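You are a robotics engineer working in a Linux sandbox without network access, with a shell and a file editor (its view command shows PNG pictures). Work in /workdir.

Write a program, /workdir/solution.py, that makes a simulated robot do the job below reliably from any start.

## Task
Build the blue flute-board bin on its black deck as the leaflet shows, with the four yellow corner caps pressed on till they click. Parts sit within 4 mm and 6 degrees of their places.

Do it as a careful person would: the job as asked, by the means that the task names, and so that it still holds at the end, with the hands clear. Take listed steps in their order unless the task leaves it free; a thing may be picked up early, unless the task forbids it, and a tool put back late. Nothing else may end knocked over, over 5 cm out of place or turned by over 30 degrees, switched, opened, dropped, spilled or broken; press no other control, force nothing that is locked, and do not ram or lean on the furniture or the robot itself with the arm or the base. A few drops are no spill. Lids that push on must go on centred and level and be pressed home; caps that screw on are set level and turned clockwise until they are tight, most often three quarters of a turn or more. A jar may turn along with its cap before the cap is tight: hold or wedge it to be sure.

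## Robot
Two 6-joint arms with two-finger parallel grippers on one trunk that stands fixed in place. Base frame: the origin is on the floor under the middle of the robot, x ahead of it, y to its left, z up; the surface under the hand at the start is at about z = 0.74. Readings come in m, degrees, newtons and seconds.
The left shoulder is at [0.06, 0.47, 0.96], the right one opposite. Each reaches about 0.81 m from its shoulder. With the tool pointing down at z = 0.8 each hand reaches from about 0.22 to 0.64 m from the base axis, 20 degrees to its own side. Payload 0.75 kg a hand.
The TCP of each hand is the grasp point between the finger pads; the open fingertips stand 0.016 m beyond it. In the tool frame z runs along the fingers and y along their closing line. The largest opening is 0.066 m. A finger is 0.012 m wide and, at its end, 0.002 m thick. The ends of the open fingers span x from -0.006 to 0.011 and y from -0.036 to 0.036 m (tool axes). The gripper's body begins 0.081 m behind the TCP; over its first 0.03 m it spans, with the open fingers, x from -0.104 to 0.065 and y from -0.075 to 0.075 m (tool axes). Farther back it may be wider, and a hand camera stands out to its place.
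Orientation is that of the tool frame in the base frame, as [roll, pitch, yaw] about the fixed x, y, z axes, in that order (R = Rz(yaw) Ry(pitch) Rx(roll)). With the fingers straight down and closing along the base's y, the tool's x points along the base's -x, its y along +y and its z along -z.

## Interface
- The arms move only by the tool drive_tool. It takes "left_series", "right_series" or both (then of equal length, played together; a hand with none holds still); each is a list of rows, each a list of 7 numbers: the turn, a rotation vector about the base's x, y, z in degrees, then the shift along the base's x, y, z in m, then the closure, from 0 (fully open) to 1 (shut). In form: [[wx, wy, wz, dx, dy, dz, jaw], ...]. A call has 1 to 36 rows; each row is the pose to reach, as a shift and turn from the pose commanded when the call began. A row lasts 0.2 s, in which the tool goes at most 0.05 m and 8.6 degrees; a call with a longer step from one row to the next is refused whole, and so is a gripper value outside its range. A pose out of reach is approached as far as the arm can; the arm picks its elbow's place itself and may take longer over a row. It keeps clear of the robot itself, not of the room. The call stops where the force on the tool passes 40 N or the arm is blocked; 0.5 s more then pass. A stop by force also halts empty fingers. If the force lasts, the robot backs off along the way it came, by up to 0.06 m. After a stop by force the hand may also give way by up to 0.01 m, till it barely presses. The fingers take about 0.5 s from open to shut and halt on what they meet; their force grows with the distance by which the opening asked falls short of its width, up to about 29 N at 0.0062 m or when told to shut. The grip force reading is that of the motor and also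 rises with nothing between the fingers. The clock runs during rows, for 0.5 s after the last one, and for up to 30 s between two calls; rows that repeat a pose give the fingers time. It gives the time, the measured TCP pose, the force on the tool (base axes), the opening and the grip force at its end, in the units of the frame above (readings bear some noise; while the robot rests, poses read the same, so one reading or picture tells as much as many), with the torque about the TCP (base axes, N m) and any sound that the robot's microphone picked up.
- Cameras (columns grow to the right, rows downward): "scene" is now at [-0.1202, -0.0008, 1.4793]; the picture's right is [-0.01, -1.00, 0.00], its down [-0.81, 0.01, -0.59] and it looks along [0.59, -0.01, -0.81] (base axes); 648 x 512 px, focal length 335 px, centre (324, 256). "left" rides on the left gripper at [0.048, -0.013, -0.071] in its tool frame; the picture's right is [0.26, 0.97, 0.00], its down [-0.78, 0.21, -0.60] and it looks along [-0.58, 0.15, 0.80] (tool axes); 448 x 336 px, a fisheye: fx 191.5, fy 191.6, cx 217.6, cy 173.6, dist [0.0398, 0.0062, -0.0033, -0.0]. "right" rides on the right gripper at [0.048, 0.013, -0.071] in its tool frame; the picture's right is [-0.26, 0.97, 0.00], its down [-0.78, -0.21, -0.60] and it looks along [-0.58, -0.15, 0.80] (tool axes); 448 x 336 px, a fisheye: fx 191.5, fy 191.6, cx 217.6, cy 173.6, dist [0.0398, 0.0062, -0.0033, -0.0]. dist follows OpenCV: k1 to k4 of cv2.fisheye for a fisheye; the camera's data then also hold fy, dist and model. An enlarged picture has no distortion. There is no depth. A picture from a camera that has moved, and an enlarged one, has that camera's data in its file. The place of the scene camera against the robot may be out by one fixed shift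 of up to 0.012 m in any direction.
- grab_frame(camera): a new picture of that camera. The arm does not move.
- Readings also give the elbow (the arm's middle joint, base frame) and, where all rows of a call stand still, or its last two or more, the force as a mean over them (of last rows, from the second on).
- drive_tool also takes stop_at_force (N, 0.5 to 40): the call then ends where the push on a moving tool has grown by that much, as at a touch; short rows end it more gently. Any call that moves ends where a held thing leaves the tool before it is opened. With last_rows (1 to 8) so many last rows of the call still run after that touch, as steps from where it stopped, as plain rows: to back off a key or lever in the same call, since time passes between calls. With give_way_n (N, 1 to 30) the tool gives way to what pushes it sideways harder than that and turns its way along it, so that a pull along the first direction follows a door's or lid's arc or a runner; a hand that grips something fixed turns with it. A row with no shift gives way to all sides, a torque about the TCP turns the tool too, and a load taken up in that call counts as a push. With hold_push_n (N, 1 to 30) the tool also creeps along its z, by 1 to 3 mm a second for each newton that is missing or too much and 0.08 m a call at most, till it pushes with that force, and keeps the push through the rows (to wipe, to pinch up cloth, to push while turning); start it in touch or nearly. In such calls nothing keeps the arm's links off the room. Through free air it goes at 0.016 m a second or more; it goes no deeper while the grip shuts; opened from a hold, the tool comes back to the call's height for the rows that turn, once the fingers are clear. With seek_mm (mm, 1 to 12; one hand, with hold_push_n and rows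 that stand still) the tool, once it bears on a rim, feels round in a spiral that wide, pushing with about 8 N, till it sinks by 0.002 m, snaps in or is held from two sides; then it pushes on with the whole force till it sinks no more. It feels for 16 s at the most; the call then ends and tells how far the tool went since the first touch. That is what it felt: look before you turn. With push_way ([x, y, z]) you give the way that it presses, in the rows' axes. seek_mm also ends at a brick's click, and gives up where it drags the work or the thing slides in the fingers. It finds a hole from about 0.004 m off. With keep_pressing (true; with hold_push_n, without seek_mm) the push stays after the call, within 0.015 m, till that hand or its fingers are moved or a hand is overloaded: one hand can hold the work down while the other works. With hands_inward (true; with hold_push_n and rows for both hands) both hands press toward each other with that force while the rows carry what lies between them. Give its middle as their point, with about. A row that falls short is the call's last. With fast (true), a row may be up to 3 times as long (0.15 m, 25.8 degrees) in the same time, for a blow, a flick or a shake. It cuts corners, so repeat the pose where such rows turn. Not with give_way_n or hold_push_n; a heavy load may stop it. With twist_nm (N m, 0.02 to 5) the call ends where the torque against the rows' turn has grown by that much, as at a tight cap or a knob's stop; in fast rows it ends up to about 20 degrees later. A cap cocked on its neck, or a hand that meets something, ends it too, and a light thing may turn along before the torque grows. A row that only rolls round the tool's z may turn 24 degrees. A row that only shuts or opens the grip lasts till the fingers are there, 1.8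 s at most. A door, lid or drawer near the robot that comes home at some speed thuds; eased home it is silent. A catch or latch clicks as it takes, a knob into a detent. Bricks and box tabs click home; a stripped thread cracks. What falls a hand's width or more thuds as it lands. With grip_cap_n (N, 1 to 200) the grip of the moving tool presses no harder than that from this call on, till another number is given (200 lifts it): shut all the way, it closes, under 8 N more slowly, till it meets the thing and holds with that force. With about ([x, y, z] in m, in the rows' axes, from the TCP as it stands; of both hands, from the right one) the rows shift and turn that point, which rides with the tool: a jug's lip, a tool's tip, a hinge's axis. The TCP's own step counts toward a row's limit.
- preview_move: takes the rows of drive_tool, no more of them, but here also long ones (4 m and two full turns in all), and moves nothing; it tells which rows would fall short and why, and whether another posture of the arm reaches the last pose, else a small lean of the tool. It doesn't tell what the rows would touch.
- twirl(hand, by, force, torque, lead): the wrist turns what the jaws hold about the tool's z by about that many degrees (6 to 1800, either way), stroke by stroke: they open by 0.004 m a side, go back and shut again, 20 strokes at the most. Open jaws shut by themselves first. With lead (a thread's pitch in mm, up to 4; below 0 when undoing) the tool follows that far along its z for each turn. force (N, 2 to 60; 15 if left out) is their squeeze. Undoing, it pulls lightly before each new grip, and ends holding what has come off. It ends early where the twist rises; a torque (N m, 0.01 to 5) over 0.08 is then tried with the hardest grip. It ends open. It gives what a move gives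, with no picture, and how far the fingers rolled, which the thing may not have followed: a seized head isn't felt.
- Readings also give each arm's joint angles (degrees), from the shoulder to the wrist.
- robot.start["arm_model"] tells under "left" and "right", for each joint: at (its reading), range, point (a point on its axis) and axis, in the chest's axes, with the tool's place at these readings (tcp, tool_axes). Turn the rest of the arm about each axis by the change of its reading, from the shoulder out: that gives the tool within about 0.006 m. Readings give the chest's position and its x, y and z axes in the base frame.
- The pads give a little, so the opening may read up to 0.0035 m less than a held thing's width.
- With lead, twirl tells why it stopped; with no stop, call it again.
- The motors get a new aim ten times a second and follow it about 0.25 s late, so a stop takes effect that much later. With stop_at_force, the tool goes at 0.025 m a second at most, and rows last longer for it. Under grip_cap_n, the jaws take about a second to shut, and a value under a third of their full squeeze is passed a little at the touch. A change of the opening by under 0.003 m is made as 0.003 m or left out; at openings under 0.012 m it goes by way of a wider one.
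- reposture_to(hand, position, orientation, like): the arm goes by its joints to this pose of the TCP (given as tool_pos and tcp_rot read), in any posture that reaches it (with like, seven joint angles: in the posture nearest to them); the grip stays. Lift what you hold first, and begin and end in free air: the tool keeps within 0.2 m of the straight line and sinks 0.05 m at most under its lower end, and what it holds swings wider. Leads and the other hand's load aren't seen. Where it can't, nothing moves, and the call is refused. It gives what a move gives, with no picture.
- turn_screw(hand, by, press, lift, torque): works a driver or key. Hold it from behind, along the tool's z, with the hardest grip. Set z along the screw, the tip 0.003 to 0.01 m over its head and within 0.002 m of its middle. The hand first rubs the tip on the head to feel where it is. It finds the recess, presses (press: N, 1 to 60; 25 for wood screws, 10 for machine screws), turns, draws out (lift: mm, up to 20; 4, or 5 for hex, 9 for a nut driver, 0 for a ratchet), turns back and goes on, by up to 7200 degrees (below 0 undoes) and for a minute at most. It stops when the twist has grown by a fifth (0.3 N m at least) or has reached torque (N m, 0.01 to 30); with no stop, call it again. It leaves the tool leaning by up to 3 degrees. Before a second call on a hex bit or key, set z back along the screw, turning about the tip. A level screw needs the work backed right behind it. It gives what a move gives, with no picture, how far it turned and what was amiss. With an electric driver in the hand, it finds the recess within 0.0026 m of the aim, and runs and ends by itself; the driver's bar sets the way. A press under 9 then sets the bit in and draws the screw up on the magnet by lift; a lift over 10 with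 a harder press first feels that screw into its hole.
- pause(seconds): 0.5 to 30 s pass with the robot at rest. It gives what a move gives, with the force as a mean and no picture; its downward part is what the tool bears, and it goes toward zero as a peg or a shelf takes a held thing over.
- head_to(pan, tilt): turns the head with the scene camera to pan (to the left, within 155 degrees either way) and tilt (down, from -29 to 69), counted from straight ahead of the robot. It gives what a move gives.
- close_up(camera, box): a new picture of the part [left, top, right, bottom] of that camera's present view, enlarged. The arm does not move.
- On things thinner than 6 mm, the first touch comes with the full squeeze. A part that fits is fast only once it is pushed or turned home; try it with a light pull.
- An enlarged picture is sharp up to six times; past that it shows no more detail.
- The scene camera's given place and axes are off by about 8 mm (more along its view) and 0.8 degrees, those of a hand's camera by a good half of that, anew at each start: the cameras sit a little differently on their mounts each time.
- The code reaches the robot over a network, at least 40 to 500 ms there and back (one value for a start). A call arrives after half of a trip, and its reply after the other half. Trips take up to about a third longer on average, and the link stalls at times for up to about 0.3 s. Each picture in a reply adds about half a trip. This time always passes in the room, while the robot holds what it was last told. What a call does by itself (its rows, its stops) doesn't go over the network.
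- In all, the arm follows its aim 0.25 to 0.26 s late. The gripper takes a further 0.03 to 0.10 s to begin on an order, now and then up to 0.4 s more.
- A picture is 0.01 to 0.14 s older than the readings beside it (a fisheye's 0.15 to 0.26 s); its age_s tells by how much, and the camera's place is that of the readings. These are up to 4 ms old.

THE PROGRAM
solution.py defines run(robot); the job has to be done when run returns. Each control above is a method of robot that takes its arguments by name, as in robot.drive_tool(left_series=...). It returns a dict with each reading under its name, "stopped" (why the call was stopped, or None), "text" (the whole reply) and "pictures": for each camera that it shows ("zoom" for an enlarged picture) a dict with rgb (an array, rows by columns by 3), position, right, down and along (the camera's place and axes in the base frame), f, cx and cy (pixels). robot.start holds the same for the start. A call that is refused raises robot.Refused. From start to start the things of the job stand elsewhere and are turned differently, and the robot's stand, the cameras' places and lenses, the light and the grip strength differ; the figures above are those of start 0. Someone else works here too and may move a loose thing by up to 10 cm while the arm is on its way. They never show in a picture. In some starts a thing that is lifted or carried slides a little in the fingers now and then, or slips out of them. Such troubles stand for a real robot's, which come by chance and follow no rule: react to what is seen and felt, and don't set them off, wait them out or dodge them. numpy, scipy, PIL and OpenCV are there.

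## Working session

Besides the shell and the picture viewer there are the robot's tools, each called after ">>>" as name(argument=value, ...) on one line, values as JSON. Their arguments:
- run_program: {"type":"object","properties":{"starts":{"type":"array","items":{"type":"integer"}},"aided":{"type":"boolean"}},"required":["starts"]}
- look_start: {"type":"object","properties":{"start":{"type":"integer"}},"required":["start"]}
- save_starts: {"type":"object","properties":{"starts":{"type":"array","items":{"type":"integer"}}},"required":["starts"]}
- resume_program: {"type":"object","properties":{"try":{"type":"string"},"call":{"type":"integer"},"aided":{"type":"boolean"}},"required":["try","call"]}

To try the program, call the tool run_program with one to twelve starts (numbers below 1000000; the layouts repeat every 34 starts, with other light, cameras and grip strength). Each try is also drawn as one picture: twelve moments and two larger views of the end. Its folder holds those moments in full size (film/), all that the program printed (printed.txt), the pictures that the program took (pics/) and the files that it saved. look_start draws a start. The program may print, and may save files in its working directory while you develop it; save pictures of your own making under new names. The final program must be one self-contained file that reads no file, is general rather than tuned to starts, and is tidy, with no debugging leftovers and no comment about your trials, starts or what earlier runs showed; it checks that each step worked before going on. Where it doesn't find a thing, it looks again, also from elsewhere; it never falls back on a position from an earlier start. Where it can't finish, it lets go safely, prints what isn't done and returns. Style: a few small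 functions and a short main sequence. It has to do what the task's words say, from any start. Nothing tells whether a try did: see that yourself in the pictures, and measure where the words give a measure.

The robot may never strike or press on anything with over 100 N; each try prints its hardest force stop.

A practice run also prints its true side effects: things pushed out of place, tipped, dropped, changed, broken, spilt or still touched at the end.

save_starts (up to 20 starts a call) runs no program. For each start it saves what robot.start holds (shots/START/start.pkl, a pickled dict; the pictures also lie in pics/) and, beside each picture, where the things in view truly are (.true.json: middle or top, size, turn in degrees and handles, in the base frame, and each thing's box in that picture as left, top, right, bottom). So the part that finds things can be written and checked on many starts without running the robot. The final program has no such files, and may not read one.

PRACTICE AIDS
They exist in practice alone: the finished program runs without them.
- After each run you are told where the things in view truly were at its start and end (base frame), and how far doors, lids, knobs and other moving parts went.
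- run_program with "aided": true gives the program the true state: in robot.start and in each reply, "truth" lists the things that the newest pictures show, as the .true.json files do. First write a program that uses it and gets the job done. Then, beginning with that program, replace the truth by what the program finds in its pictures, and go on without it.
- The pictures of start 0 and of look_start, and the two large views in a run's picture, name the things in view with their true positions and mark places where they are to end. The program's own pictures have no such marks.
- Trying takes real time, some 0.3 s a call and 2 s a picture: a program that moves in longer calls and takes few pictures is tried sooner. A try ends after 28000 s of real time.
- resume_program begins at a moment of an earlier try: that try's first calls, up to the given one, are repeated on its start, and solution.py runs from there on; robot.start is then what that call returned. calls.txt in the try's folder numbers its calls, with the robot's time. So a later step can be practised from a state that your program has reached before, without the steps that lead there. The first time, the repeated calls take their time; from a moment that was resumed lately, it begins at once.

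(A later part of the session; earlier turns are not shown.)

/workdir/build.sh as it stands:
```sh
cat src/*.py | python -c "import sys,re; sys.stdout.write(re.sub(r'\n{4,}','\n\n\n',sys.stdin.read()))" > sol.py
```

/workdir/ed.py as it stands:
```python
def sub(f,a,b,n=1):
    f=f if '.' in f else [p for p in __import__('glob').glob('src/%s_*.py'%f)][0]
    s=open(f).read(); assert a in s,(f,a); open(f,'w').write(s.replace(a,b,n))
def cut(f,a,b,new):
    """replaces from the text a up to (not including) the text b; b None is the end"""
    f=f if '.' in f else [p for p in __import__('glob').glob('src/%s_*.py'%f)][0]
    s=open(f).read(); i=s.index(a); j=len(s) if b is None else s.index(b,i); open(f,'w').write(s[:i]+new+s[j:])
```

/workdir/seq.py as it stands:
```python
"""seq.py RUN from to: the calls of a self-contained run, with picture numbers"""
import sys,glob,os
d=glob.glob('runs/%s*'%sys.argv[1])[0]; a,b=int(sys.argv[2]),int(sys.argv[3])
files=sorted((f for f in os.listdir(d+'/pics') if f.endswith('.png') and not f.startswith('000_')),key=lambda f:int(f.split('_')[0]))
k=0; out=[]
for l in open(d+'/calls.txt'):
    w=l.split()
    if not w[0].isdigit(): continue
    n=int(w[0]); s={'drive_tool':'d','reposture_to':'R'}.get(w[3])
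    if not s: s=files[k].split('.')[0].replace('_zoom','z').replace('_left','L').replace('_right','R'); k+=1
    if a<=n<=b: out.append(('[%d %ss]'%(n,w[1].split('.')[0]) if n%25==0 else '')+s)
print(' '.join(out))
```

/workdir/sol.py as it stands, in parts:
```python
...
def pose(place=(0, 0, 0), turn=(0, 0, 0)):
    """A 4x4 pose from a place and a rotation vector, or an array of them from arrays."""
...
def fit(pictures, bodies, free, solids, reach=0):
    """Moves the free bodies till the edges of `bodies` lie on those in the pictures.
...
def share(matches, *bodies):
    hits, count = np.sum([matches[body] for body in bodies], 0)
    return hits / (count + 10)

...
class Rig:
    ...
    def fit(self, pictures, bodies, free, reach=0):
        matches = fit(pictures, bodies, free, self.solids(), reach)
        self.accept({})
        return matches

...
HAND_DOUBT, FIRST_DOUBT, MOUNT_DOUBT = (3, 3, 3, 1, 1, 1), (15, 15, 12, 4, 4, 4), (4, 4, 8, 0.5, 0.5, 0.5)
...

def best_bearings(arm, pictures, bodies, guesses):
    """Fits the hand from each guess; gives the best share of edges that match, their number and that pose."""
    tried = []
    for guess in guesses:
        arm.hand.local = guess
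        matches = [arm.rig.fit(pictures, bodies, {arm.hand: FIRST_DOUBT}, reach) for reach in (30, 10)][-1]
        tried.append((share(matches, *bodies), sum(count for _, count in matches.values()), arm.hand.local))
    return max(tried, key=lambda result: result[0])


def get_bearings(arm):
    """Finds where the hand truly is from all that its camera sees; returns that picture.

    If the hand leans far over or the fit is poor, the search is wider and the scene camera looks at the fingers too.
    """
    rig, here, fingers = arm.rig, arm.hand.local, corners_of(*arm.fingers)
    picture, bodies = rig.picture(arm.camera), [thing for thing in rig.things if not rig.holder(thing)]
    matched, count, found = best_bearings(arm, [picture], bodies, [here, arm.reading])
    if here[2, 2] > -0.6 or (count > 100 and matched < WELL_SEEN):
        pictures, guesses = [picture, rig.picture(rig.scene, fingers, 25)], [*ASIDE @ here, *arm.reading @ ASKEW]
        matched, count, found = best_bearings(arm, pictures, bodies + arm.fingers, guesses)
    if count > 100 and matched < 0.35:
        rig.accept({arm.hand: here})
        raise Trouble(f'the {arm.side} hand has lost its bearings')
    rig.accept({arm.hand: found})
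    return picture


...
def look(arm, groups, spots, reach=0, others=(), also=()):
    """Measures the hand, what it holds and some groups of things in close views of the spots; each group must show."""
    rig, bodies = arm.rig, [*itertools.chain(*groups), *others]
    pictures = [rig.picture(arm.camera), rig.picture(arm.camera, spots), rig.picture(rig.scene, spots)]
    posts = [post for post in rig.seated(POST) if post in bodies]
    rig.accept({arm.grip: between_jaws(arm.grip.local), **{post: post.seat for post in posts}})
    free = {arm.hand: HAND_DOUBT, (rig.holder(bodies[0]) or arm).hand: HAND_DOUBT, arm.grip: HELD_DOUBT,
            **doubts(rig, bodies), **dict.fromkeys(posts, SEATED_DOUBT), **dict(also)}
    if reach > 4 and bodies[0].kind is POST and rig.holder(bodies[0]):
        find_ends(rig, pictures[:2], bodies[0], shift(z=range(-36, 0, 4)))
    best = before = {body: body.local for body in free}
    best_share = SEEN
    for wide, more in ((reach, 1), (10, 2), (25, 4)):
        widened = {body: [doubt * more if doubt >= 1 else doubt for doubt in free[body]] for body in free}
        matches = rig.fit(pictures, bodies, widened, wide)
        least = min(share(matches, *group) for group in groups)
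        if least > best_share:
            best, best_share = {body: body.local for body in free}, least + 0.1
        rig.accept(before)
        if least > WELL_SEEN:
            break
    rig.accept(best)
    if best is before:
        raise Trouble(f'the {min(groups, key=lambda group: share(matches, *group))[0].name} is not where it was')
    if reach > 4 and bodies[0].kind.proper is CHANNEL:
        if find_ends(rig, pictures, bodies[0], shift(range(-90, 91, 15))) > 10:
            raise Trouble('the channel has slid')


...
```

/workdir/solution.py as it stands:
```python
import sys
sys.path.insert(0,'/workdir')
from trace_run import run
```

```bash
cd /workdir; cat > e.py <<'E'
from ed import *
sub('h',"if doubt >= 1 else doubt","if doubt > 1 else doubt")
cut('h','def best_bearings','def get_bearings','''def best_bearings(arm, pictures, bodies, guesses):
    """Fits the hand from each guess; gives the best share of edges that match, their number and that pose.

    The first guess is given a start, so that a few chance matches cannot overrule it.
    """
    tried = []
    for guess in guesses:
        arm.hand.local = guess
        matches = [arm.rig.fit(pictures, bodies, {arm.hand: FIRST_DOUBT}, reach) for reach in (30, 10)][-1]
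        matched, count = share(matches, *bodies), sum(count for _, count in matches.values())
        tried.append((matched + (0 if tried else 15 / (count + 10)), matched, count, arm.hand.local))
    return max(tried, key=lambda result: result[0])[1:]


''')
E
python e.py; sh build.sh; grep -n -A9 'def cap_shape' sol.py; python seq.py 059_start26 1168 1174; python seq.py 059_start26 1300 1345; grep -m2 -n 'POSTURE cap' runs/059_start21/log.txt
```

```text
184:def cap_shape(rest=np.eye(4)):
185-    return Shape([apply(rest, lathe([(15, 0), (15, 13), (12, 16)], 32))], step=1)
186-
187-
188-def rack_shape():
189-    ribs = [box((-59.7, 59.7), (y + 3 * s, y + 11.5 * s), (0, 22)) for y in range(-100, 101, 50) for s in (1, -1)]
190-    return Shape([box((-59.7, 59.7), (-117, 117), (0, 7)), *ribs])
191-
192-
193-def finger_shape(side):
d 1231z 1232z 1233z 1234z d d
[1300 1541s]d 1365L 1366z 1367z d d 1370L 1371z 1372z d d d d d d d d d d 1384z 1385z 1386z d d d [1325 1572s]1390R 1391R 1392z 1393z d d d d 1398z 1399z 1400z 1401z d d d 1405R 1406z d d d d
647:[1103 1496s] POSTURE cap (403,-132,-11) 30 True MISTAKEN
682:[1176 1599s] POSTURE cap (406,-130,-11) 30 True MISTAKEN
```

```bash
cd /workdir; ls; cat build.sh; cat res.sh; wc -l src/*.py sol.py; ls v | head -80
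```

```text
__pycache__
an1.py
an10.py
an2.py
an3.py
an4.py
an5.py
an6.py
an7.py
an8.py
an9.py
bench.py
build.sh
cal1.py
cal2.py
cal3.py
collect.py
dbg.py
dev.py
dimfit.py
e.py
e1.py
ed.py
ex1.py
ex2.py
exp1.py
kin0.py
lay.py
lg.sh
meas.py
mont.py
off.py
ov.py
pics
plot.py
rackfit.py
res.sh
res2.sh
rp.py
runs
seq.py
sh1.py
shk.py
shots
sl.py
sl2.py
sm.sh
sol.py
solution.py
src
st.py
standfit.py
start0
t1.py
t10.py
t11.py
t12.py
t13.py
t14.py
t15.py
t16.py
t17.py
t18.py
t19.py
t2.py
t20.py
t21.py
t22.py
t23.py
t24.py
t25.py
t26.py
t27.py
t28.py
t29.py
t3.py
t30.py
t31.py
t32.py
t33.py
t34.py
t35.py
t36.py
t37.py
t38.py
t39.py
t4.py
t40.py
t41.py
t42.py
t43.py
t5.py
t6.py
t7.py
t8.py
t9.py
topview.py
trace_run.py
v
vis0.py
xp.py
cat src/*.py | python -c "import sys,re; sys.stdout.write(re.sub(r'\n{4,}','\n\n\n',sys.stdin.read()))" > sol.py
#!/bin/sh
if [ -n "$1" ]; then printf "import sys\nsys.path.insert(0,'/workdir')\nimport trace_run\ndef run(robot): trace_run.run(robot,resume=('$1',$2))\n" > solution.py
else printf "import sys\nsys.path.insert(0,'/workdir')\nfrom trace_run import run\n" > solution.py; fi
   225 src/a_geometry.py
   213 src/b_vision.py
   252 src/c_arms.py
    85 src/d_parts.py
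    36 src/e_maps.py
   190 src/f_survey.py
   233 src/g_planning.py
   332 src/h_handling.py
    99 src/i_main.py
  1663 sol.py
  3328 total
Ts.pkl
a.png
a.txt
an1.npy
b.png
b.txt
b_0.py
b_1.py
b_2.py
b_3.py
b_prev.py
bench_runs.txt
drop_hook.py
m.png
m1.png
o0.txt
o1.txt
o2.txt
ref
ref0
rig0.pkl
rig1.pkl
rig12.pkl
rig16.pkl
rig17.pkl
rig18.pkl
rig19.pkl
rig3.pkl
rig5.pkl
rig6.pkl
rig8.pkl
rig9.pkl
sol_024.py
sol_048.py
sol_054.py
sol_new.py
src_017
src_034
src_040
src_048
src_052
src_056
t3_new.txt
t3_old.txt
```

```bash
cd /workdir; cat src/a_geometry.py src/b_vision.py src/c_arms.py
```

```text
"""Builds the flute-board bin in the leaflet's order: posts, long walls, short walls, divider, channels, caps.

Models of the parts are fitted to the pictures, which gives both the places of the things and the errors of the arms'
readings. Each round surveys the table, then sets one part or drags the deck to where its open seats can be reached.
The main sequence is `run`, at the end. Lengths are in millimetres and angles in degrees throughout.
"""
import itertools
from collections import namedtuple
from contextlib import suppress

import cv2
import numpy as np
from scipy.ndimage import maximum_filter1d
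from scipy.sparse import csr_matrix
from scipy.sparse.csgraph import dijkstra
from scipy.spatial import ConvexHull, cKDTree
from scipy.spatial.transform import Rotation

inv, norm = np.linalg.inv, np.linalg.norm
TABLE = 740.0


class Trouble(Exception):
    """A step has not worked."""


# ---------------------------------------------------------------- poses

def stack(*values):
    return np.stack(np.broadcast_arrays(*values), -1).astype(float)


def pose(place=(0, 0, 0), turn=(0, 0, 0)):
    """A 4x4 pose from a place and a rotation vector, or an array of them from arrays."""
    place, turn = np.broadcast_arrays(place, np.radians(turn))
    T = np.zeros((*place.shape[:-1], 4, 4))
    T[..., :3, :3] = Rotation.from_rotvec(turn.reshape(-1, 3).copy()).as_matrix().reshape(*turn.shape, 3)
    T[..., :3, 3], T[..., 3, 3] = place, 1
    return T


def shift(x=0.0, y=0.0, z=0.0):
    return pose(stack(x, y, z))


def spin(x=0.0, y=0.0, z=0.0):
    return pose(turn=stack(x, y, z))


def apply(T, points):
    return np.asarray(points, float) @ T[:3, :3].T + T[:3, 3]


def unit(vectors):
    return vectors / (norm(vectors, axis=-1, keepdims=True) + 1e-12)


def turn_between(A, B):
    """The rotation vector, in the base's axes, that takes pose A to pose B."""
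    return Rotation.from_matrix(B[:3, :3] @ A[:3, :3].T).as_rotvec(degrees=True)


def heading(vector):
    return np.degrees(np.arctan2(vector[..., 1], vector[..., 0]))


def arccos(value):
    return np.degrees(np.arccos(np.clip(value, -1, 1)))


def corner_angle(a, b, opposite):
    """The angle between two sides of a triangle."""
    return arccos((a ** 2 + b ** 2 - opposite ** 2) / (2 * a * b))


def placed(T, place):
    """The pose T, moved to another place."""
    T = T.copy()
    T[..., :3, 3] = place
    return T


def on_table(x, y, yaw):
    return pose(stack(x, y, TABLE), stack(0, 0, yaw))


# ---------------------------------------------------------------- shapes

def box(x, y, z):
    return np.array(list(itertools.product(x, y, z)), float)


def lathe(profile, sides=20):
    angles = np.arange(sides) * 2 * np.pi / sides
    return np.array([[r * np.cos(a), r * np.sin(a), z] for r, z in profile for a in angles])


class Shape:
    """A union of convex pieces: `coloured` ones, `plain` ones that show only edges, and `bulk` that just hides."""

    def __init__(self, coloured=(), plain=(), bulk=(), step=1.5):
        hulls = [ConvexHull(p) for p in [*coloured, *plain, *bulk]]
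        self.planes = [np.unique(h.equations.round(6), axis=0) for h in hulls]
        self.pieces, self.coloured = [h.points for h in hulls], coloured
        self.corners = np.vstack(self.pieces)
        self.low, self.high = self.corners.min(0), self.corners.max(0)
        self.middle = (self.low + self.high) / 2
        self.radius = norm(self.corners - self.middle, axis=1).max()
        rows = np.array([[*row, k] for k in range(len(hulls) - len(bulk)) for row in self.edge_samples(hulls[k], step)])
        rows = rows.reshape(-1, 14)
        for k, planes in enumerate(self.planes):
            for a, b in ((6, 9), (9, 6)):
                beside = rows[:, :3] + 0.2 * rows[:, a:a + 3] - 0.1 * rows[:, b:b + 3]
                rows = rows[((beside @ planes[:, :3].T + planes[:, 3]).max(1) > 0) | (rows[:, 13] == k)]
        self.points, self.tangents, self.face1, self.face2 = (rows[:, k:k + 3] for k in (0, 3, 6, 9))
        self.spacing, self.has_colour = rows[:, 12], rows[:, 13] < len(coloured)

    @staticmethod
    def edge_samples(hull, step):
        normals = hull.equations[:, :3]
        for i, j in np.ndindex(hull.neighbors.shape):
            other = hull.neighbors[i, j]
            if other > i and normals[i] @ normals[other] < 0.9999:
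                a, b = hull.points[np.delete(hull.simplices[i], j)]
                count = max(1, round(norm(b - a) / step))
                for t in (np.arange(count) + 0.5) / count:
                    yield [*(a + (b - a) * t), *unit(b - a), *normals[i], *normals[other], norm(b - a) / count]

    def hides(self, eye, points):
        """Which of the points the shape hides from the eye."""
        rays = points - eye
        length = norm(rays, axis=1)
        along = np.clip(rays @ (self.middle - eye) / length ** 2, 0, 1)
        near = np.flatnonzero(norm(eye + rays * along[:, None] - self.middle, axis=1) < self.radius)
        hidden = np.zeros(len(points), bool)
        for planes in self.planes if len(near) else ():
            slope = planes[:, :3] @ rays[near].T + 1e-9
            cut = -(planes[:, :3] @ eye + planes[:, 3] + 0.05)[:, None] / slope
            enter, leave = np.where(slope < 0, cut, 0).max(0), np.where(slope > 0, cut, 1).min(0)
            hidden[near] |= enter < np.minimum(leave, 1 - 0.3 / length[near])
        return hidden

    def skin(self, step):
        """Points spread over the faces."""
        points = box(*(np.linspace(a, b, int((b - a) / step) + 2) for a, b in zip(self.low, self.high)))
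        depth = np.min([(points @ planes[:, :3].T + planes[:, 3]).max(1) for planes in self.planes], 0)
        return np.vstack([self.corners, points[(depth < 0.5) & (depth > -step)]])


def deck_shape():
    pieces = [box((-114.5, 114.5), (-84.5, 84.5), (0, 5.3))]
    for s in (1, -1):
        pieces += [box((-89.9, 89.9), (66.15 * s, 73.85 * s), (0, 27.5)),
                   box((96.15 * s, 103.85 * s), (-59.9, 59.9), (0, 27.5))]
    for sx, sy, s in itertools.product((1, -1), repeat=3):
        rim = ((-14.5, 14.5), (10.1 * s, 14.5 * s))
        pieces += [box(*sides, (0, 28)) + [100 * sx, 70 * sy, 0] for sides in (rim, rim[::-1])]
    clips = [box((3.6 * sx, 5.2 * sx), (39.4 * sy, 66.2 * sy), (0, 26)) for sx in (1, -1) for sy in (1, -1)]
    return Shape(pieces + clips)


def post_shape():
    """The grooves face +x and +y."""
    shaft = (22, 112)
    return Shape([box((-10, 4.7), (-10, 4.7), shaft), box((-10, 10), (-10, -2.35), shaft),
                  box((-10, -2.35), (-10, 10), shaft), box((2.35, 10), (2.35, 10), shaft),
                  box((-9.75, 9.75), (-9.75, 9.75), (0, 22)), lathe([(3.9, 112), (3.9, 118), (2.8, 121)])], step=1)


def wall_shape(length, height):
    end = length / 2
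    return Shape([np.vstack([box((-end, end), (-2, 2), (3, height)), box((3 - end, end - 3), (-2, 2), (0,))])])


def channel_shape(rest=np.eye(4)):
    """Its sides mirror what is round it, so only the pieces that lie on top count as coloured."""
    ends = -89, 89
    legs = [box(ends, (2.3 * s, 6 * s), (3, 15)) for s in (1, -1)]
    feet = [np.vstack([box(ends, (2.3 * s, 6 * s), (3,)), box(ends, (4.3 * s, 6 * s), (0,))]) for s in (1, -1)]
    pieces = [apply(rest, piece) for piece in (box(ends, (-6, 6), (14, 16)), *legs, *feet)]
    return Shape([p for p in pieces if p[:, 2].min() > 8], [p for p in pieces if p[:, 2].min() <= 8])


def cap_shape(rest=np.eye(4)):
    return Shape([apply(rest, lathe([(15, 0), (15, 13), (12, 16)], 32))], step=1)


def rack_shape():
    ribs = [box((-59.7, 59.7), (y + 3 * s, y + 11.5 * s), (0, 22)) for y in range(-100, 101, 50) for s in (1, -1)]
    return Shape([box((-59.7, 59.7), (-117, 117), (0, 7)), *ribs])


def finger_shape(side):
    tip = np.vstack([box((-2.4, 7.4), (0.1, 1.8), (16.2,)), box((-19.1, 16.6), (4.75, 22.3), (-30,))])
    root = np.vstack([box((-19.5, 18), (4.5, 23), (-29,)), box((-27, 29), (4, 28), (-40, -54))])
    slide = box((-27, 22), (4, 28), (-54, -70))
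    return Shape([tip * [1, side, 1]], bulk=[root * [1, side, 1], slide * [1, side, 1]], step=1)


FINGERS = [finger_shape(1), finger_shape(-1)]
GRIPPER = Shape(bulk=[box((-40, 28), (-78, 78), (-97, -68)), box((-45, 30), (-30, 30), (-215, -97)),
                      box((-128, -45), (-25, 25), (-136, -90))])
HAND_CAMERA = Shape(bulk=[box((-12, 12), (-12, 12), (-22, 0))])
PLATFORM = Shape(bulk=[box((-300, 180), (-620, 620), (786, 831))])
LINK = Shape(bulk=[box((-38, 38), (-38, 38), (-25, 325))])


class Body:
    """Something with a pose, which may ride on another body."""

    def __init__(self, name, shape=None, colour=None, local=None, parent=None):
        self.name, self.shape, self.colour, self.parent = name, shape, colour, parent
        self.local = np.eye(4) if local is None else local

    @property
    def T(self):
        return self.parent.T @ self.local if self.parent else self.local

    def ride_on(self, parent):
        self.local = inv(parent.T) @ self.T if parent else self.T
        self.parent = parent

    def rides_on(self, other):
        return self is other or (self.parent is not None and self.parent.rides_on(other))



# ---------------------------------------------------------------- fitting shapes to pictures

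ALIKE = ('black', 'grey', 'finger'), ('blue',), ('yellow',), ('brown',)
TABLE_COLOUR = np.array([180.0, 148.0, 104.0])


def ramp(value, zero, one):
    return np.clip((value - zero) / (one - zero), 0, 1)


def colour_masks(rgb):
    """How much each pixel of a picture, balanced on the table's colour, looks like each colour, from 0 to 1."""
    red, green, blue = cv2.split(cv2.GaussianBlur(rgb.astype(np.float32), (0, 0), 1) + 6)
    warmth, redness = np.log(red / blue), np.log(red / green)
    glare = ramp(np.log(green / blue), 0.48, 0.62) * ramp(green, 160, 190)  # yellow whose red is overexposed
    neutral = ramp(warmth, 0.4, 0.25) * ramp(warmth, -0.5, -0.3)
    wood = ramp(warmth, 0.35, 0.47) * ramp(warmth, 1.15, 0.95) * (1 - glare)
    dark_wood = ramp(redness, 0.21, 0.27) * ramp(green, 110, 90)
    return {'black': neutral * ramp(green, 130, 100), 'grey': neutral * ramp(green, 45, 65),
            'blue': ramp(warmth, -0.2, -0.5), 'yellow': np.maximum(ramp(warmth, 0.95, 1.3), glare),
            'finger': ramp(cv2.max(red, blue), 76, 51), 'brown': wood * dark_wood,
            'table': wood * (1 - dark_wood) * ramp(green, 55, 75) * ramp(redness, 0.34, 0.28)}


class Camera(Body):
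    def __init__(self, name, first, parent=None):
        axes = np.array([first['right'], first['down'], first['along']]).T
        super().__init__(name, local=pose(first['position'] * 1000, Rotation.from_matrix(axes).as_rotvec(degrees=True)))
        self.ride_on(parent)
        self.first = Picture(self, first)
        pixels = self.first.project(box(range(300, 640, 10), range(-500, 500, 10), (TABLE,)))
        colours = sample(self.first.rgb, pixels[None, self.first.shows(pixels)])[0].astype(float) + 6
        warm = colours[colours[:, 0] > 1.25 * colours[:, 2]]
        self.gains = TABLE_COLOUR / np.median(warm if len(warm) > 50 else [TABLE_COLOUR], axis=0)


class Picture:
    def __init__(self, camera, data):
        self.camera, self.rgb, self.dist = camera, data['rgb'], data.get('dist')
        self.focal = np.array([data['f'], data.get('fy', data['f'])])
        self.centre = np.array([data['cx'], data['cy']]) - 0.5
        self.size = np.array(self.rgb.shape[1::-1])
        self.tones = cv2.GaussianBlur(10 * np.sqrt(self.rgb.astype(np.float32) + 4), (0, 0), 0.7)
        self.masks = {}

    def project(self, points):
        q = apply(inv(self.camera.T), points)
        if self.dist is None:
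            return q[..., :2] / np.maximum(q[..., 2:], 1) * self.focal + self.centre
        angle = np.arctan2(norm(q[..., :2], axis=-1, keepdims=True), q[..., 2:])
        return unit(q[..., :2]) * angle * np.polyval([*self.dist[::-1], 1], angle ** 2) * self.focal + self.centre

    def shows(self, pixels):
        inside = ((pixels > 4) & (pixels < self.size - 5)).all(-1)
        return inside if self.dist is None else inside & (norm(pixels - self.centre, axis=-1) < 0.47 * self.size[0])

    def mask(self, colour):
        self.masks = self.masks or colour_masks(self.rgb * self.camera.gains)
        return self.masks[colour]


def sample(image, pixels, how=cv2.INTER_LINEAR):
    pixels = pixels.astype(np.float32)
    return cv2.remap(image, pixels[..., 0], pixels[..., 1], how, borderMode=cv2.BORDER_REPLICATE)


def hidden_by(bodies, eye, points):
    hidden = np.zeros(len(points), bool)
    for body in bodies:
        back = inv(body.T)
        hidden[~hidden] = body.shape.hides(apply(back, eye), apply(back, points[~hidden]))
    return hidden


class Edges:
    """The edge samples of some bodies that a picture should show; with `outline`, only those against another colour."""

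    def __init__(self, picture, bodies, solids, outline=False):
        self.picture, self.bodies = picture, bodies
        eye = picture.camera.T[:3, 3]
        rows = [self.facing(body, eye, outline) for body in bodies]
        owner = np.concatenate([np.full(len(r), k) for k, r in enumerate(rows)])
        points, tangents, outward = np.concatenate(rows).transpose(1, 0, 2)
        keep = ~hidden_by(solids, eye, points)
        for alike in ALIKE if outline else ():
            mine = keep & np.array([body.colour in alike for body in bodies])[owner]
            behind = eye + 4 * (points[mine] + 2 * outward[mine] - eye)
            keep[mine] = ~hidden_by([s for s in solids if s.colour in alike], eye, behind)
        pixels, keep = picture.project(points), np.flatnonzero(keep)
        keep = keep[np.unique(pixels[keep] // 4 @ [1, 1000], return_index=True)[1]]  # edges that coincide count once
        self.owner, self.points, self.pixels = owner[keep], points[keep], pixels[keep]
        self.along = unit(self.drift(tangents[keep]))
        self.normals = self.along[:, ::-1] * [1, -1]
        scale = (self.drift(outward[keep]) * self.normals).sum(1)
        self.normals, self.scale = self.normals * np.sign(scale)[:, None], abs(scale)

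    def facing(self, body, eye, outline):
        """Places, directions and outward normals of the samples on the body's near side, some pixels apart."""
        shape, T = body.shape, body.T
        sight = apply(inv(T), eye) - shape.points
        front1, front2 = (sight * shape.face1).sum(1) > 0, (sight * shape.face2).sum(1) > 0
        crease = front1 & ((shape.face1 * shape.face2).sum(1) < 0.9)
        pixels = self.picture.project(apply(T, shape.points))
        spacing = norm(self.picture.project(apply(T, shape.points + shape.tangents)) - pixels, axis=1) * shape.spacing
        sparse = np.arange(len(pixels)) * 0.618034 % 1 < spacing / 5
        outward = unit(np.cross(sight, shape.tangents))
        outward *= np.sign((outward * (shape.face1 + shape.face2)).sum(1))[:, None]
        rows = np.stack([apply(T, shape.points), shape.tangents @ T[:3, :3].T, outward @ T[:3, :3].T], 1)
< truncated lines 336-412 >
... shifts, three turns, in its own axes). With a `reach`,
    colours that far off are sought first. Returns for each body how many of its edge samples match, of how many.
    """
    first, doubts = [body.local for body in free], np.concatenate(list(free.values())).astype(float)
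    x, hits, owner, random = np.zeros(len(doubts)), np.zeros(0), np.zeros(0), np.random.default_rng(0)
    by_colour = [(True, reach * part, 12) for part in (1, 0.6, 0.3) if reach]
    for outline, span, count in by_colour + [(False, 9, 16), (False, 9, 24), (False, 3, 12), (False, 0, 1)]:
        views = [edges for edges in (Edges(p, bodies, solids, outline) for p in pictures) if len(edges.owner)]
        if not views:
            continue
        columns = [(e.slopes(free) * doubts, e.scale, e.owner, *(e.colour_ends(span) if outline else e.contrasts(span)))
                   for e in views]
        slopes, scale, owner, found, strength = (np.concatenate(column) for column in zip(*columns))
        widths = span * scale * np.linspace(1 if outline else 0.15, 1, count)[:, None]
        blurs = [np.hypot(part * widths, 2 if outline else 0.8) for part in (0.6, 0.4, 0.25, 0.12, 0.06, 0, 0)]
        coarse = slopes / (25 * scale[:, None] + 10)
        looseness = np.linalg.cholesky(inv(coarse.T @ coarse + np.eye(len(x))))
        starts = x + random.normal(size=(count, len(x))) @ looseness.T * np.linspace(0, 1.5, count)[:, None]
        x, hits = best_match(slopes, found, strength, blurs[:5] if outline else blurs, x, starts)
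        for body, local, change in zip(free, first, (x * doubts).reshape(-1, 6)):
            body.local = local @ pose(change[:3], change[3:])
    return {body: (hits[owner == k].sum(), (owner == k).sum()) for k, body in enumerate(bodies)}


def share(matches, *bodies):
    hits, count = np.sum([matches[body] for body in bodies], 0)
    return hits / (count + 10)

# ---------------------------------------------------------------- arms

UPPER_ARM, FOREARM, HAND = 305.8, 300.0, 199.7
SAG = np.array([0, -1.52, -0.38, 0, -0.05, 0])  # the lead that each joint needs against the arm's weight
FRICTION = np.array([0.14, 1.22, 0.32, 0.18, 0.23, 0.18])  # and against its friction
STIFFNESS = np.array([5.2, 5.2, 5.2, 2, 2, 2])  # N m for each degree
STRETCH = 597.0  # from shoulder to wrist
FOLD = np.array([0, -1, 1.85, 0, -0.85, 0])  # draws the hand in at the same height
OPENING, CEILING = 66.0, TABLE + 150


def grip_pose(towards=0.0, lean=0.0):
    """Fingers down with the camera behind them as seen along the heading `towards`, leaning ahead by `lean`."""
    return spin(z=towards) @ spin(y=180 - lean)


class Arm:
    def __init__(self, rig, side):
        self.rig, self.side = rig, side
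        self.shoulder = 1000 * (np.array(rig.reply['chest position']) + rig.reply['arm_model'][side]['point'][1])
        self.error, self.closure = np.eye(4), 0.0
        self.learnt, self.command, self.anchored = np.zeros((2, 6)), None, False
        self.hand = Body(side + ' hand', GRIPPER, 'black')
        self.grip = Body('grip', parent=self.hand)
        self.fingers = [Body('finger', shape, 'finger', parent=self.hand) for shape in FINGERS]
        self.links = [Body('link', LINK, 'black'), Body('link', LINK, 'black')]
        self.update(rig.reply)
        self.camera = Camera(side, rig.reply['pictures'][side], self.hand)
        self.solids = [*self.links, self.hand, *self.fingers, Body('camera', HAND_CAMERA, 'black', parent=self.camera)]

    def update(self, reply):
        turn = Rotation.from_euler('xyz', reply[self.side + '_tcp_rot'], degrees=True).as_rotvec(degrees=True)
        self.reading = pose(1000 * np.array(reply[self.side + '_tool_pos']), turn)
        self.joints = self.inverse(self.reading)
        self.opening = 1000 * reply[self.side + '_opening']
        self.force = np.array(reply[self.side + '_ft_force'])
        self.hand.local = self.corrected(self.reading, self.error)
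        for finger, side in zip(self.fingers, (1, -1)):
            finger.local = shift(y=side * self.opening / 2)
        self.links[0].local, self.links[1].local = self.forward(self.joints)[:2]

    def forward(self, q):
        """Poses of the upper arm, the forearm and the tool."""
        turns = spin(y=q * [0, 1, 1, 0, 1, 0], z=q * [1, 0, 0, 1, 0, 1])
        upper = placed(turns[0] @ turns[1], self.shoulder)
        fore = placed(upper @ turns[2], apply(upper, (0, 0, UPPER_ARM)))
        wrist = placed(fore @ turns[3] @ turns[4] @ turns[5], apply(fore, (0, 0, FOREARM)))
        return upper, fore, placed(wrist, apply(wrist, (0, 0, HAND)))

    def wrist(self, T):
        return T[..., :3, 3] - HAND * T[..., :3, 2] - self.shoulder

    def inverse(self, T):
        wrist = self.wrist(T)
        span = norm(wrist, axis=-1)
        bend = 180 - corner_angle(UPPER_ARM, FOREARM, span)
        rise = arccos(wrist[..., 2] / span) - corner_angle(UPPER_ARM, span, FOREARM)
        R = spin(y=-rise - bend) @ spin(z=-heading(wrist)) @ T
        roll, pitch, twist = heading(R[..., 2]), arccos(R[..., 2, 2]), heading(R[..., 2, :2] * [-1, 1])
        return stack(heading(wrist), rise, bend, roll, pitch, twist)

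    def own_axes(self, T):
        return pose(T[..., :3, 3], stack(0, 0, heading(T[..., :3, 3] - self.shoulder)))

    def corrected(self, T, error):
        """Applies an error of the readings, which is kept in axes that turn with the arm."""
        axes = self.own_axes(T)
        return axes @ error @ inv(axes) @ T

    def learn(self):
        """Takes the hand's fitted pose as the truth behind the present reading."""
        axes = self.own_axes(self.reading)
        self.error = inv(axes) @ self.hand.local @ inv(self.reading) @ axes

    def joints_for(self, T):
        """Joint angles that put the hand at T, leaning it where the arm is too short."""
        aim = self.corrected(T, inv(self.error))
        aim = aim @ inv(self.corrected(aim, self.error)) @ T
        out = aim[:3, 3] - self.shoulder
        lean = arccos(aim[:3, 2] @ unit(out)) - corner_angle(HAND, norm(out), STRETCH)
        return self.inverse(placed(pose(turn=unit(np.cross(aim[:3, 2], out)) * max(lean, 0)) @ aim, aim[:3, 3]))

    def line(self, T, speed):
        """Joint angles, row by row, that take the tool straight to T."""
        start, end = self.joints, self.joints_for(T)
        steps = [self.forward(q)[2] for q in np.linspace(start, end, 9)]
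        a, b = steps[0][:3, 3], steps[-1][:3, 3]
        turn = 8 * max(norm(turn_between(A, B)) for A, B in zip(steps, steps[1:]))
        count = int(max(norm(b - a) / speed, turn / min(6.5, speed / 2))) + 1
        return [self.inverse(placed(self.forward(start + (end - start) * t)[2], a + (b - a) * t))
                for t in np.linspace(0, 1, count + 1)[1:]]

    def load_at(self, T):
        """The corners of the hand and of what it holds, with the hand at T."""
        return apply(T @ inv(self.hand.T), corners_of(*self.solids[2:], *self.rig.on(self.grip)))

    def clear(self, T):
        """T, raised so that the hand and what it holds pass over everything on the table."""
        return shift(z=max(0, CEILING - self.load_at(T)[:, 2].min())) @ T

    def swing(self, T):
        """Joint angles, row by row, that turn evenly to T.

        The shoulder lifts where the hand would dip, and the arm folds if it would sweep what stands at the back.
        """
        end, room, tried = self.joints_for(T), grown(self.rig.room * (MAP_POINTS[..., 0] > 500), 30), []
        count = int(norm((end - self.joints) * [2, 2, 1.5, 1, 1, 1]) / 9) + 2
        for fold in range(0, min(25, count), 6):
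            path = np.linspace(self.joints, end, count) + np.outer(np.sin(np.linspace(0, np.pi, count)), fold * FOLD)
            rubbing = 0
            for q in path:
                tool = self.corrected(self.forward(q)[2], self.error)
                q[1] -= np.degrees((self.clear(tool) - tool)[2, 3] / norm(tool[:3, 3] - self.shoulder))
                points = self.load_at(self.clear(tool))
                rubbing += max(0, (TABLE + read(room, points) - points[:, 2]).max())
            tried.append((rubbing + fold, fold, path[1:]))
        return min(tried)[2]

    def trail(self, q, way):
        """By how much each joint stays behind its command as it turns that way."""
        weight = np.ones(6)
        weight[1] = (UPPER_ARM * np.sin(np.radians(q[1])) + FOREARM * np.sin(np.radians(q[1] + q[2]))) / 500
        return (SAG + way * FRICTION) * weight + self.learnt[0] + way * self.learnt[1]

    def play(self, commands, free=False):
        """Commands one set of joint angles after the other; tells whether all were played."""
        for first in range(0, len(commands), 30):
            poses = [self.forward(q)[2] for q in commands[first:first + 30]]
            rows = [[*turn_between(self.command, T), *(T - self.command)[:3, 3] / 1000, self.closure] for T in poses]
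            reply = self.rig.drive(**{self.side + '_series': rows + rows[-1:]}, fast=True)
            self.command = poses[-1]
            if reply['stopped'] or 'out of reach' in reply['text']:
                self.command, self.anchored = self.forward(self.joints + SAG)[2], False
                if reply['stopped'] and (free or 'left the tool' in reply['text']):
                    raise Trouble(f'the {self.side} arm has stopped: {reply["stopped"]}')
                return False
        return True

    def follow(self, path, free=True):
        """Leads each joint along the path by what it trails; in `free` air it learns how much that is."""
        self.learnt *= self.anchored * np.exp(-norm((self.forward(path[-1])[2] - self.reading)[:3, 3]) / 300)
        lead, last, way, commands = self.inverse(self.command) - self.joints, self.joints, np.zeros(6), []
        for q in path:
            moving = abs(q - last) > 0.04
            way, last = np.where(moving, np.sign(q - last), way), np.where(moving, q, last)
            commands.append(q + np.where(way, self.trail(q, way), lead))
        if self.play(commands, free) and free:
            self.learnt = np.clip(self.learnt + (path[-1] - self.joints) * [0.35 * abs(way), 0.25 * way], -1, 1)
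        if free and norm((self.forward(path[-1])[2] - self.reading)[:3, 3]) > 40:
            raise Trouble(f'the {self.side} arm is held up')

    def move(self, T, speed=40, free=True):
        self.follow(self.line(T, speed), free)

    def press(self, force):
        """Pushes straight down with that force through the joints' springs, then eases off."""
        heights = np.array([self.forward(self.joints + step)[2][2, 3] for step in np.eye(7, 6) / 10])
        levers = np.degrees(heights[6] - heights[:6]) / 100
        lead = self.inverse(self.command) - self.joints
        slack = self.joints + self.trail(self.joints, np.clip(levers * 20, -1, 1))
        if self.play([slack + part * force * levers / STIFFNESS for part in (0.2, 0.4, 0.6, 0.8, 1, 1)]):
            self.play([self.joints + lead])

    def anchor(self):
        """Commands the present pose outright, which is needed at the start and after a stop."""
        if not self.anchored:
            self.command = self.forward(self.joints + SAG)[2]
            angles = Rotation.from_matrix(self.command[:3, :3]).as_euler('xyz', degrees=True)
            self.rig.take(self.rig.robot.reposture_to(
                hand=self.side, position=list(self.command[:3, 3] / 1000), orientation=list(angles)))
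            self.anchored = True

    def settle(self, T, within=1.5, tries=4):
        """Moves to T and corrects till the tool is that near it."""
        for _ in range(tries):
            self.move(T, 15)
            if norm(self.hand.T[:3, 3] - T[:3, 3]) < within and norm(turn_between(self.hand.T, T)) < 1:
                break

    def open_to(self, width):
        self.closure = float(np.clip(1 - width / OPENING, 0, 1))
        self.rig.drive(**{self.side + '_series': [[0, 0, 0, 0, 0, 0, self.closure]] * 2})


class Rig:
    """The robot with its cameras, and the things it knows of."""

    def __init__(self, robot):
        self.robot, self.reply, self.things = robot, robot.start, []
        self.floor, self.ground, self.room = None, np.zeros(MAP_SHAPE, bool), np.zeros(MAP_SHAPE)
        self.begun, self.clicked, self.failed = False, False, []
        self.platform = Body('platform', PLATFORM, 'black')
        self.scene = Camera('scene', robot.start['pictures']['scene'])
        self.arms = self.left, self.right = Arm(self, 'left'), Arm(self, 'right')

    def take(self, reply):
        self.reply, self.clicked = reply, self.clicked or any(sound in reply['text'] for sound in ('click', 'snap'))
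        for arm in self.arms:
            arm.update(reply)
        return reply

    def drive(self, **arguments):
        return self.take(self.robot.drive_tool(**arguments))

    def all(self, kind):
        return [thing for thing in self.things if thing.kind.proper is kind]

    def seated(self, kind):
        return [part for part in self.all(kind) if part.seat is not None]

    @property
    def deck(self):
        return self.all(DECK)[0]

    def holder(self, thing):
        return next((arm for arm in self.arms if thing.parent is arm.grip), None)

    def on(self, base):
        """The things that ride on the base, after the base itself."""
        return sorted((thing for thing in self.things if thing.rides_on(base)), key=lambda thing: thing is not base)

    def loose(self):
        return [thing for thing in self.things if thing.kind.holds and not thing.parent]

    def solids(self):
        return [*self.things, self.platform, *self.left.solids, *self.right.solids]

    def picture(self, camera, points=None, margin=12):
        """A new picture: the whole view, or an enlargement round the points."""
        if points is None:
            return Picture(camera, self.robot.grab_frame(camera=camera.name)['pictures'][camera.name])
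        size = camera.first.size
        pixels = np.clip(camera.first.project(points), 0, size)
        shape = size / size[0] if camera is self.scene else np.ones(2)
        half = shape * np.clip(((np.ptp(pixels, axis=0) / 2 + margin) / shape).max(), size[0] / 12, size[1] / 2 - 1)
        middle = np.clip((pixels.min(0) + pixels.max(0)) / 2, half, size - half)
        corners = [int(v) for v in (*(middle - half), *(middle + half))]
        return Picture(camera, self.robot.close_up(camera=camera.name, box=corners)['pictures']['zoom'])

    def fit(self, pictures, bodies, free, reach=0):
        matches = fit(pictures, bodies, free, self.solids(), reach)
        self.accept({})
        return matches

    def accept(self, poses):
        """Gives the bodies these poses, and learns from the hands' poses how far their readings are out."""
        for body, local in poses.items():
            body.local = local
        for arm in self.arms:
            arm.learn()
```

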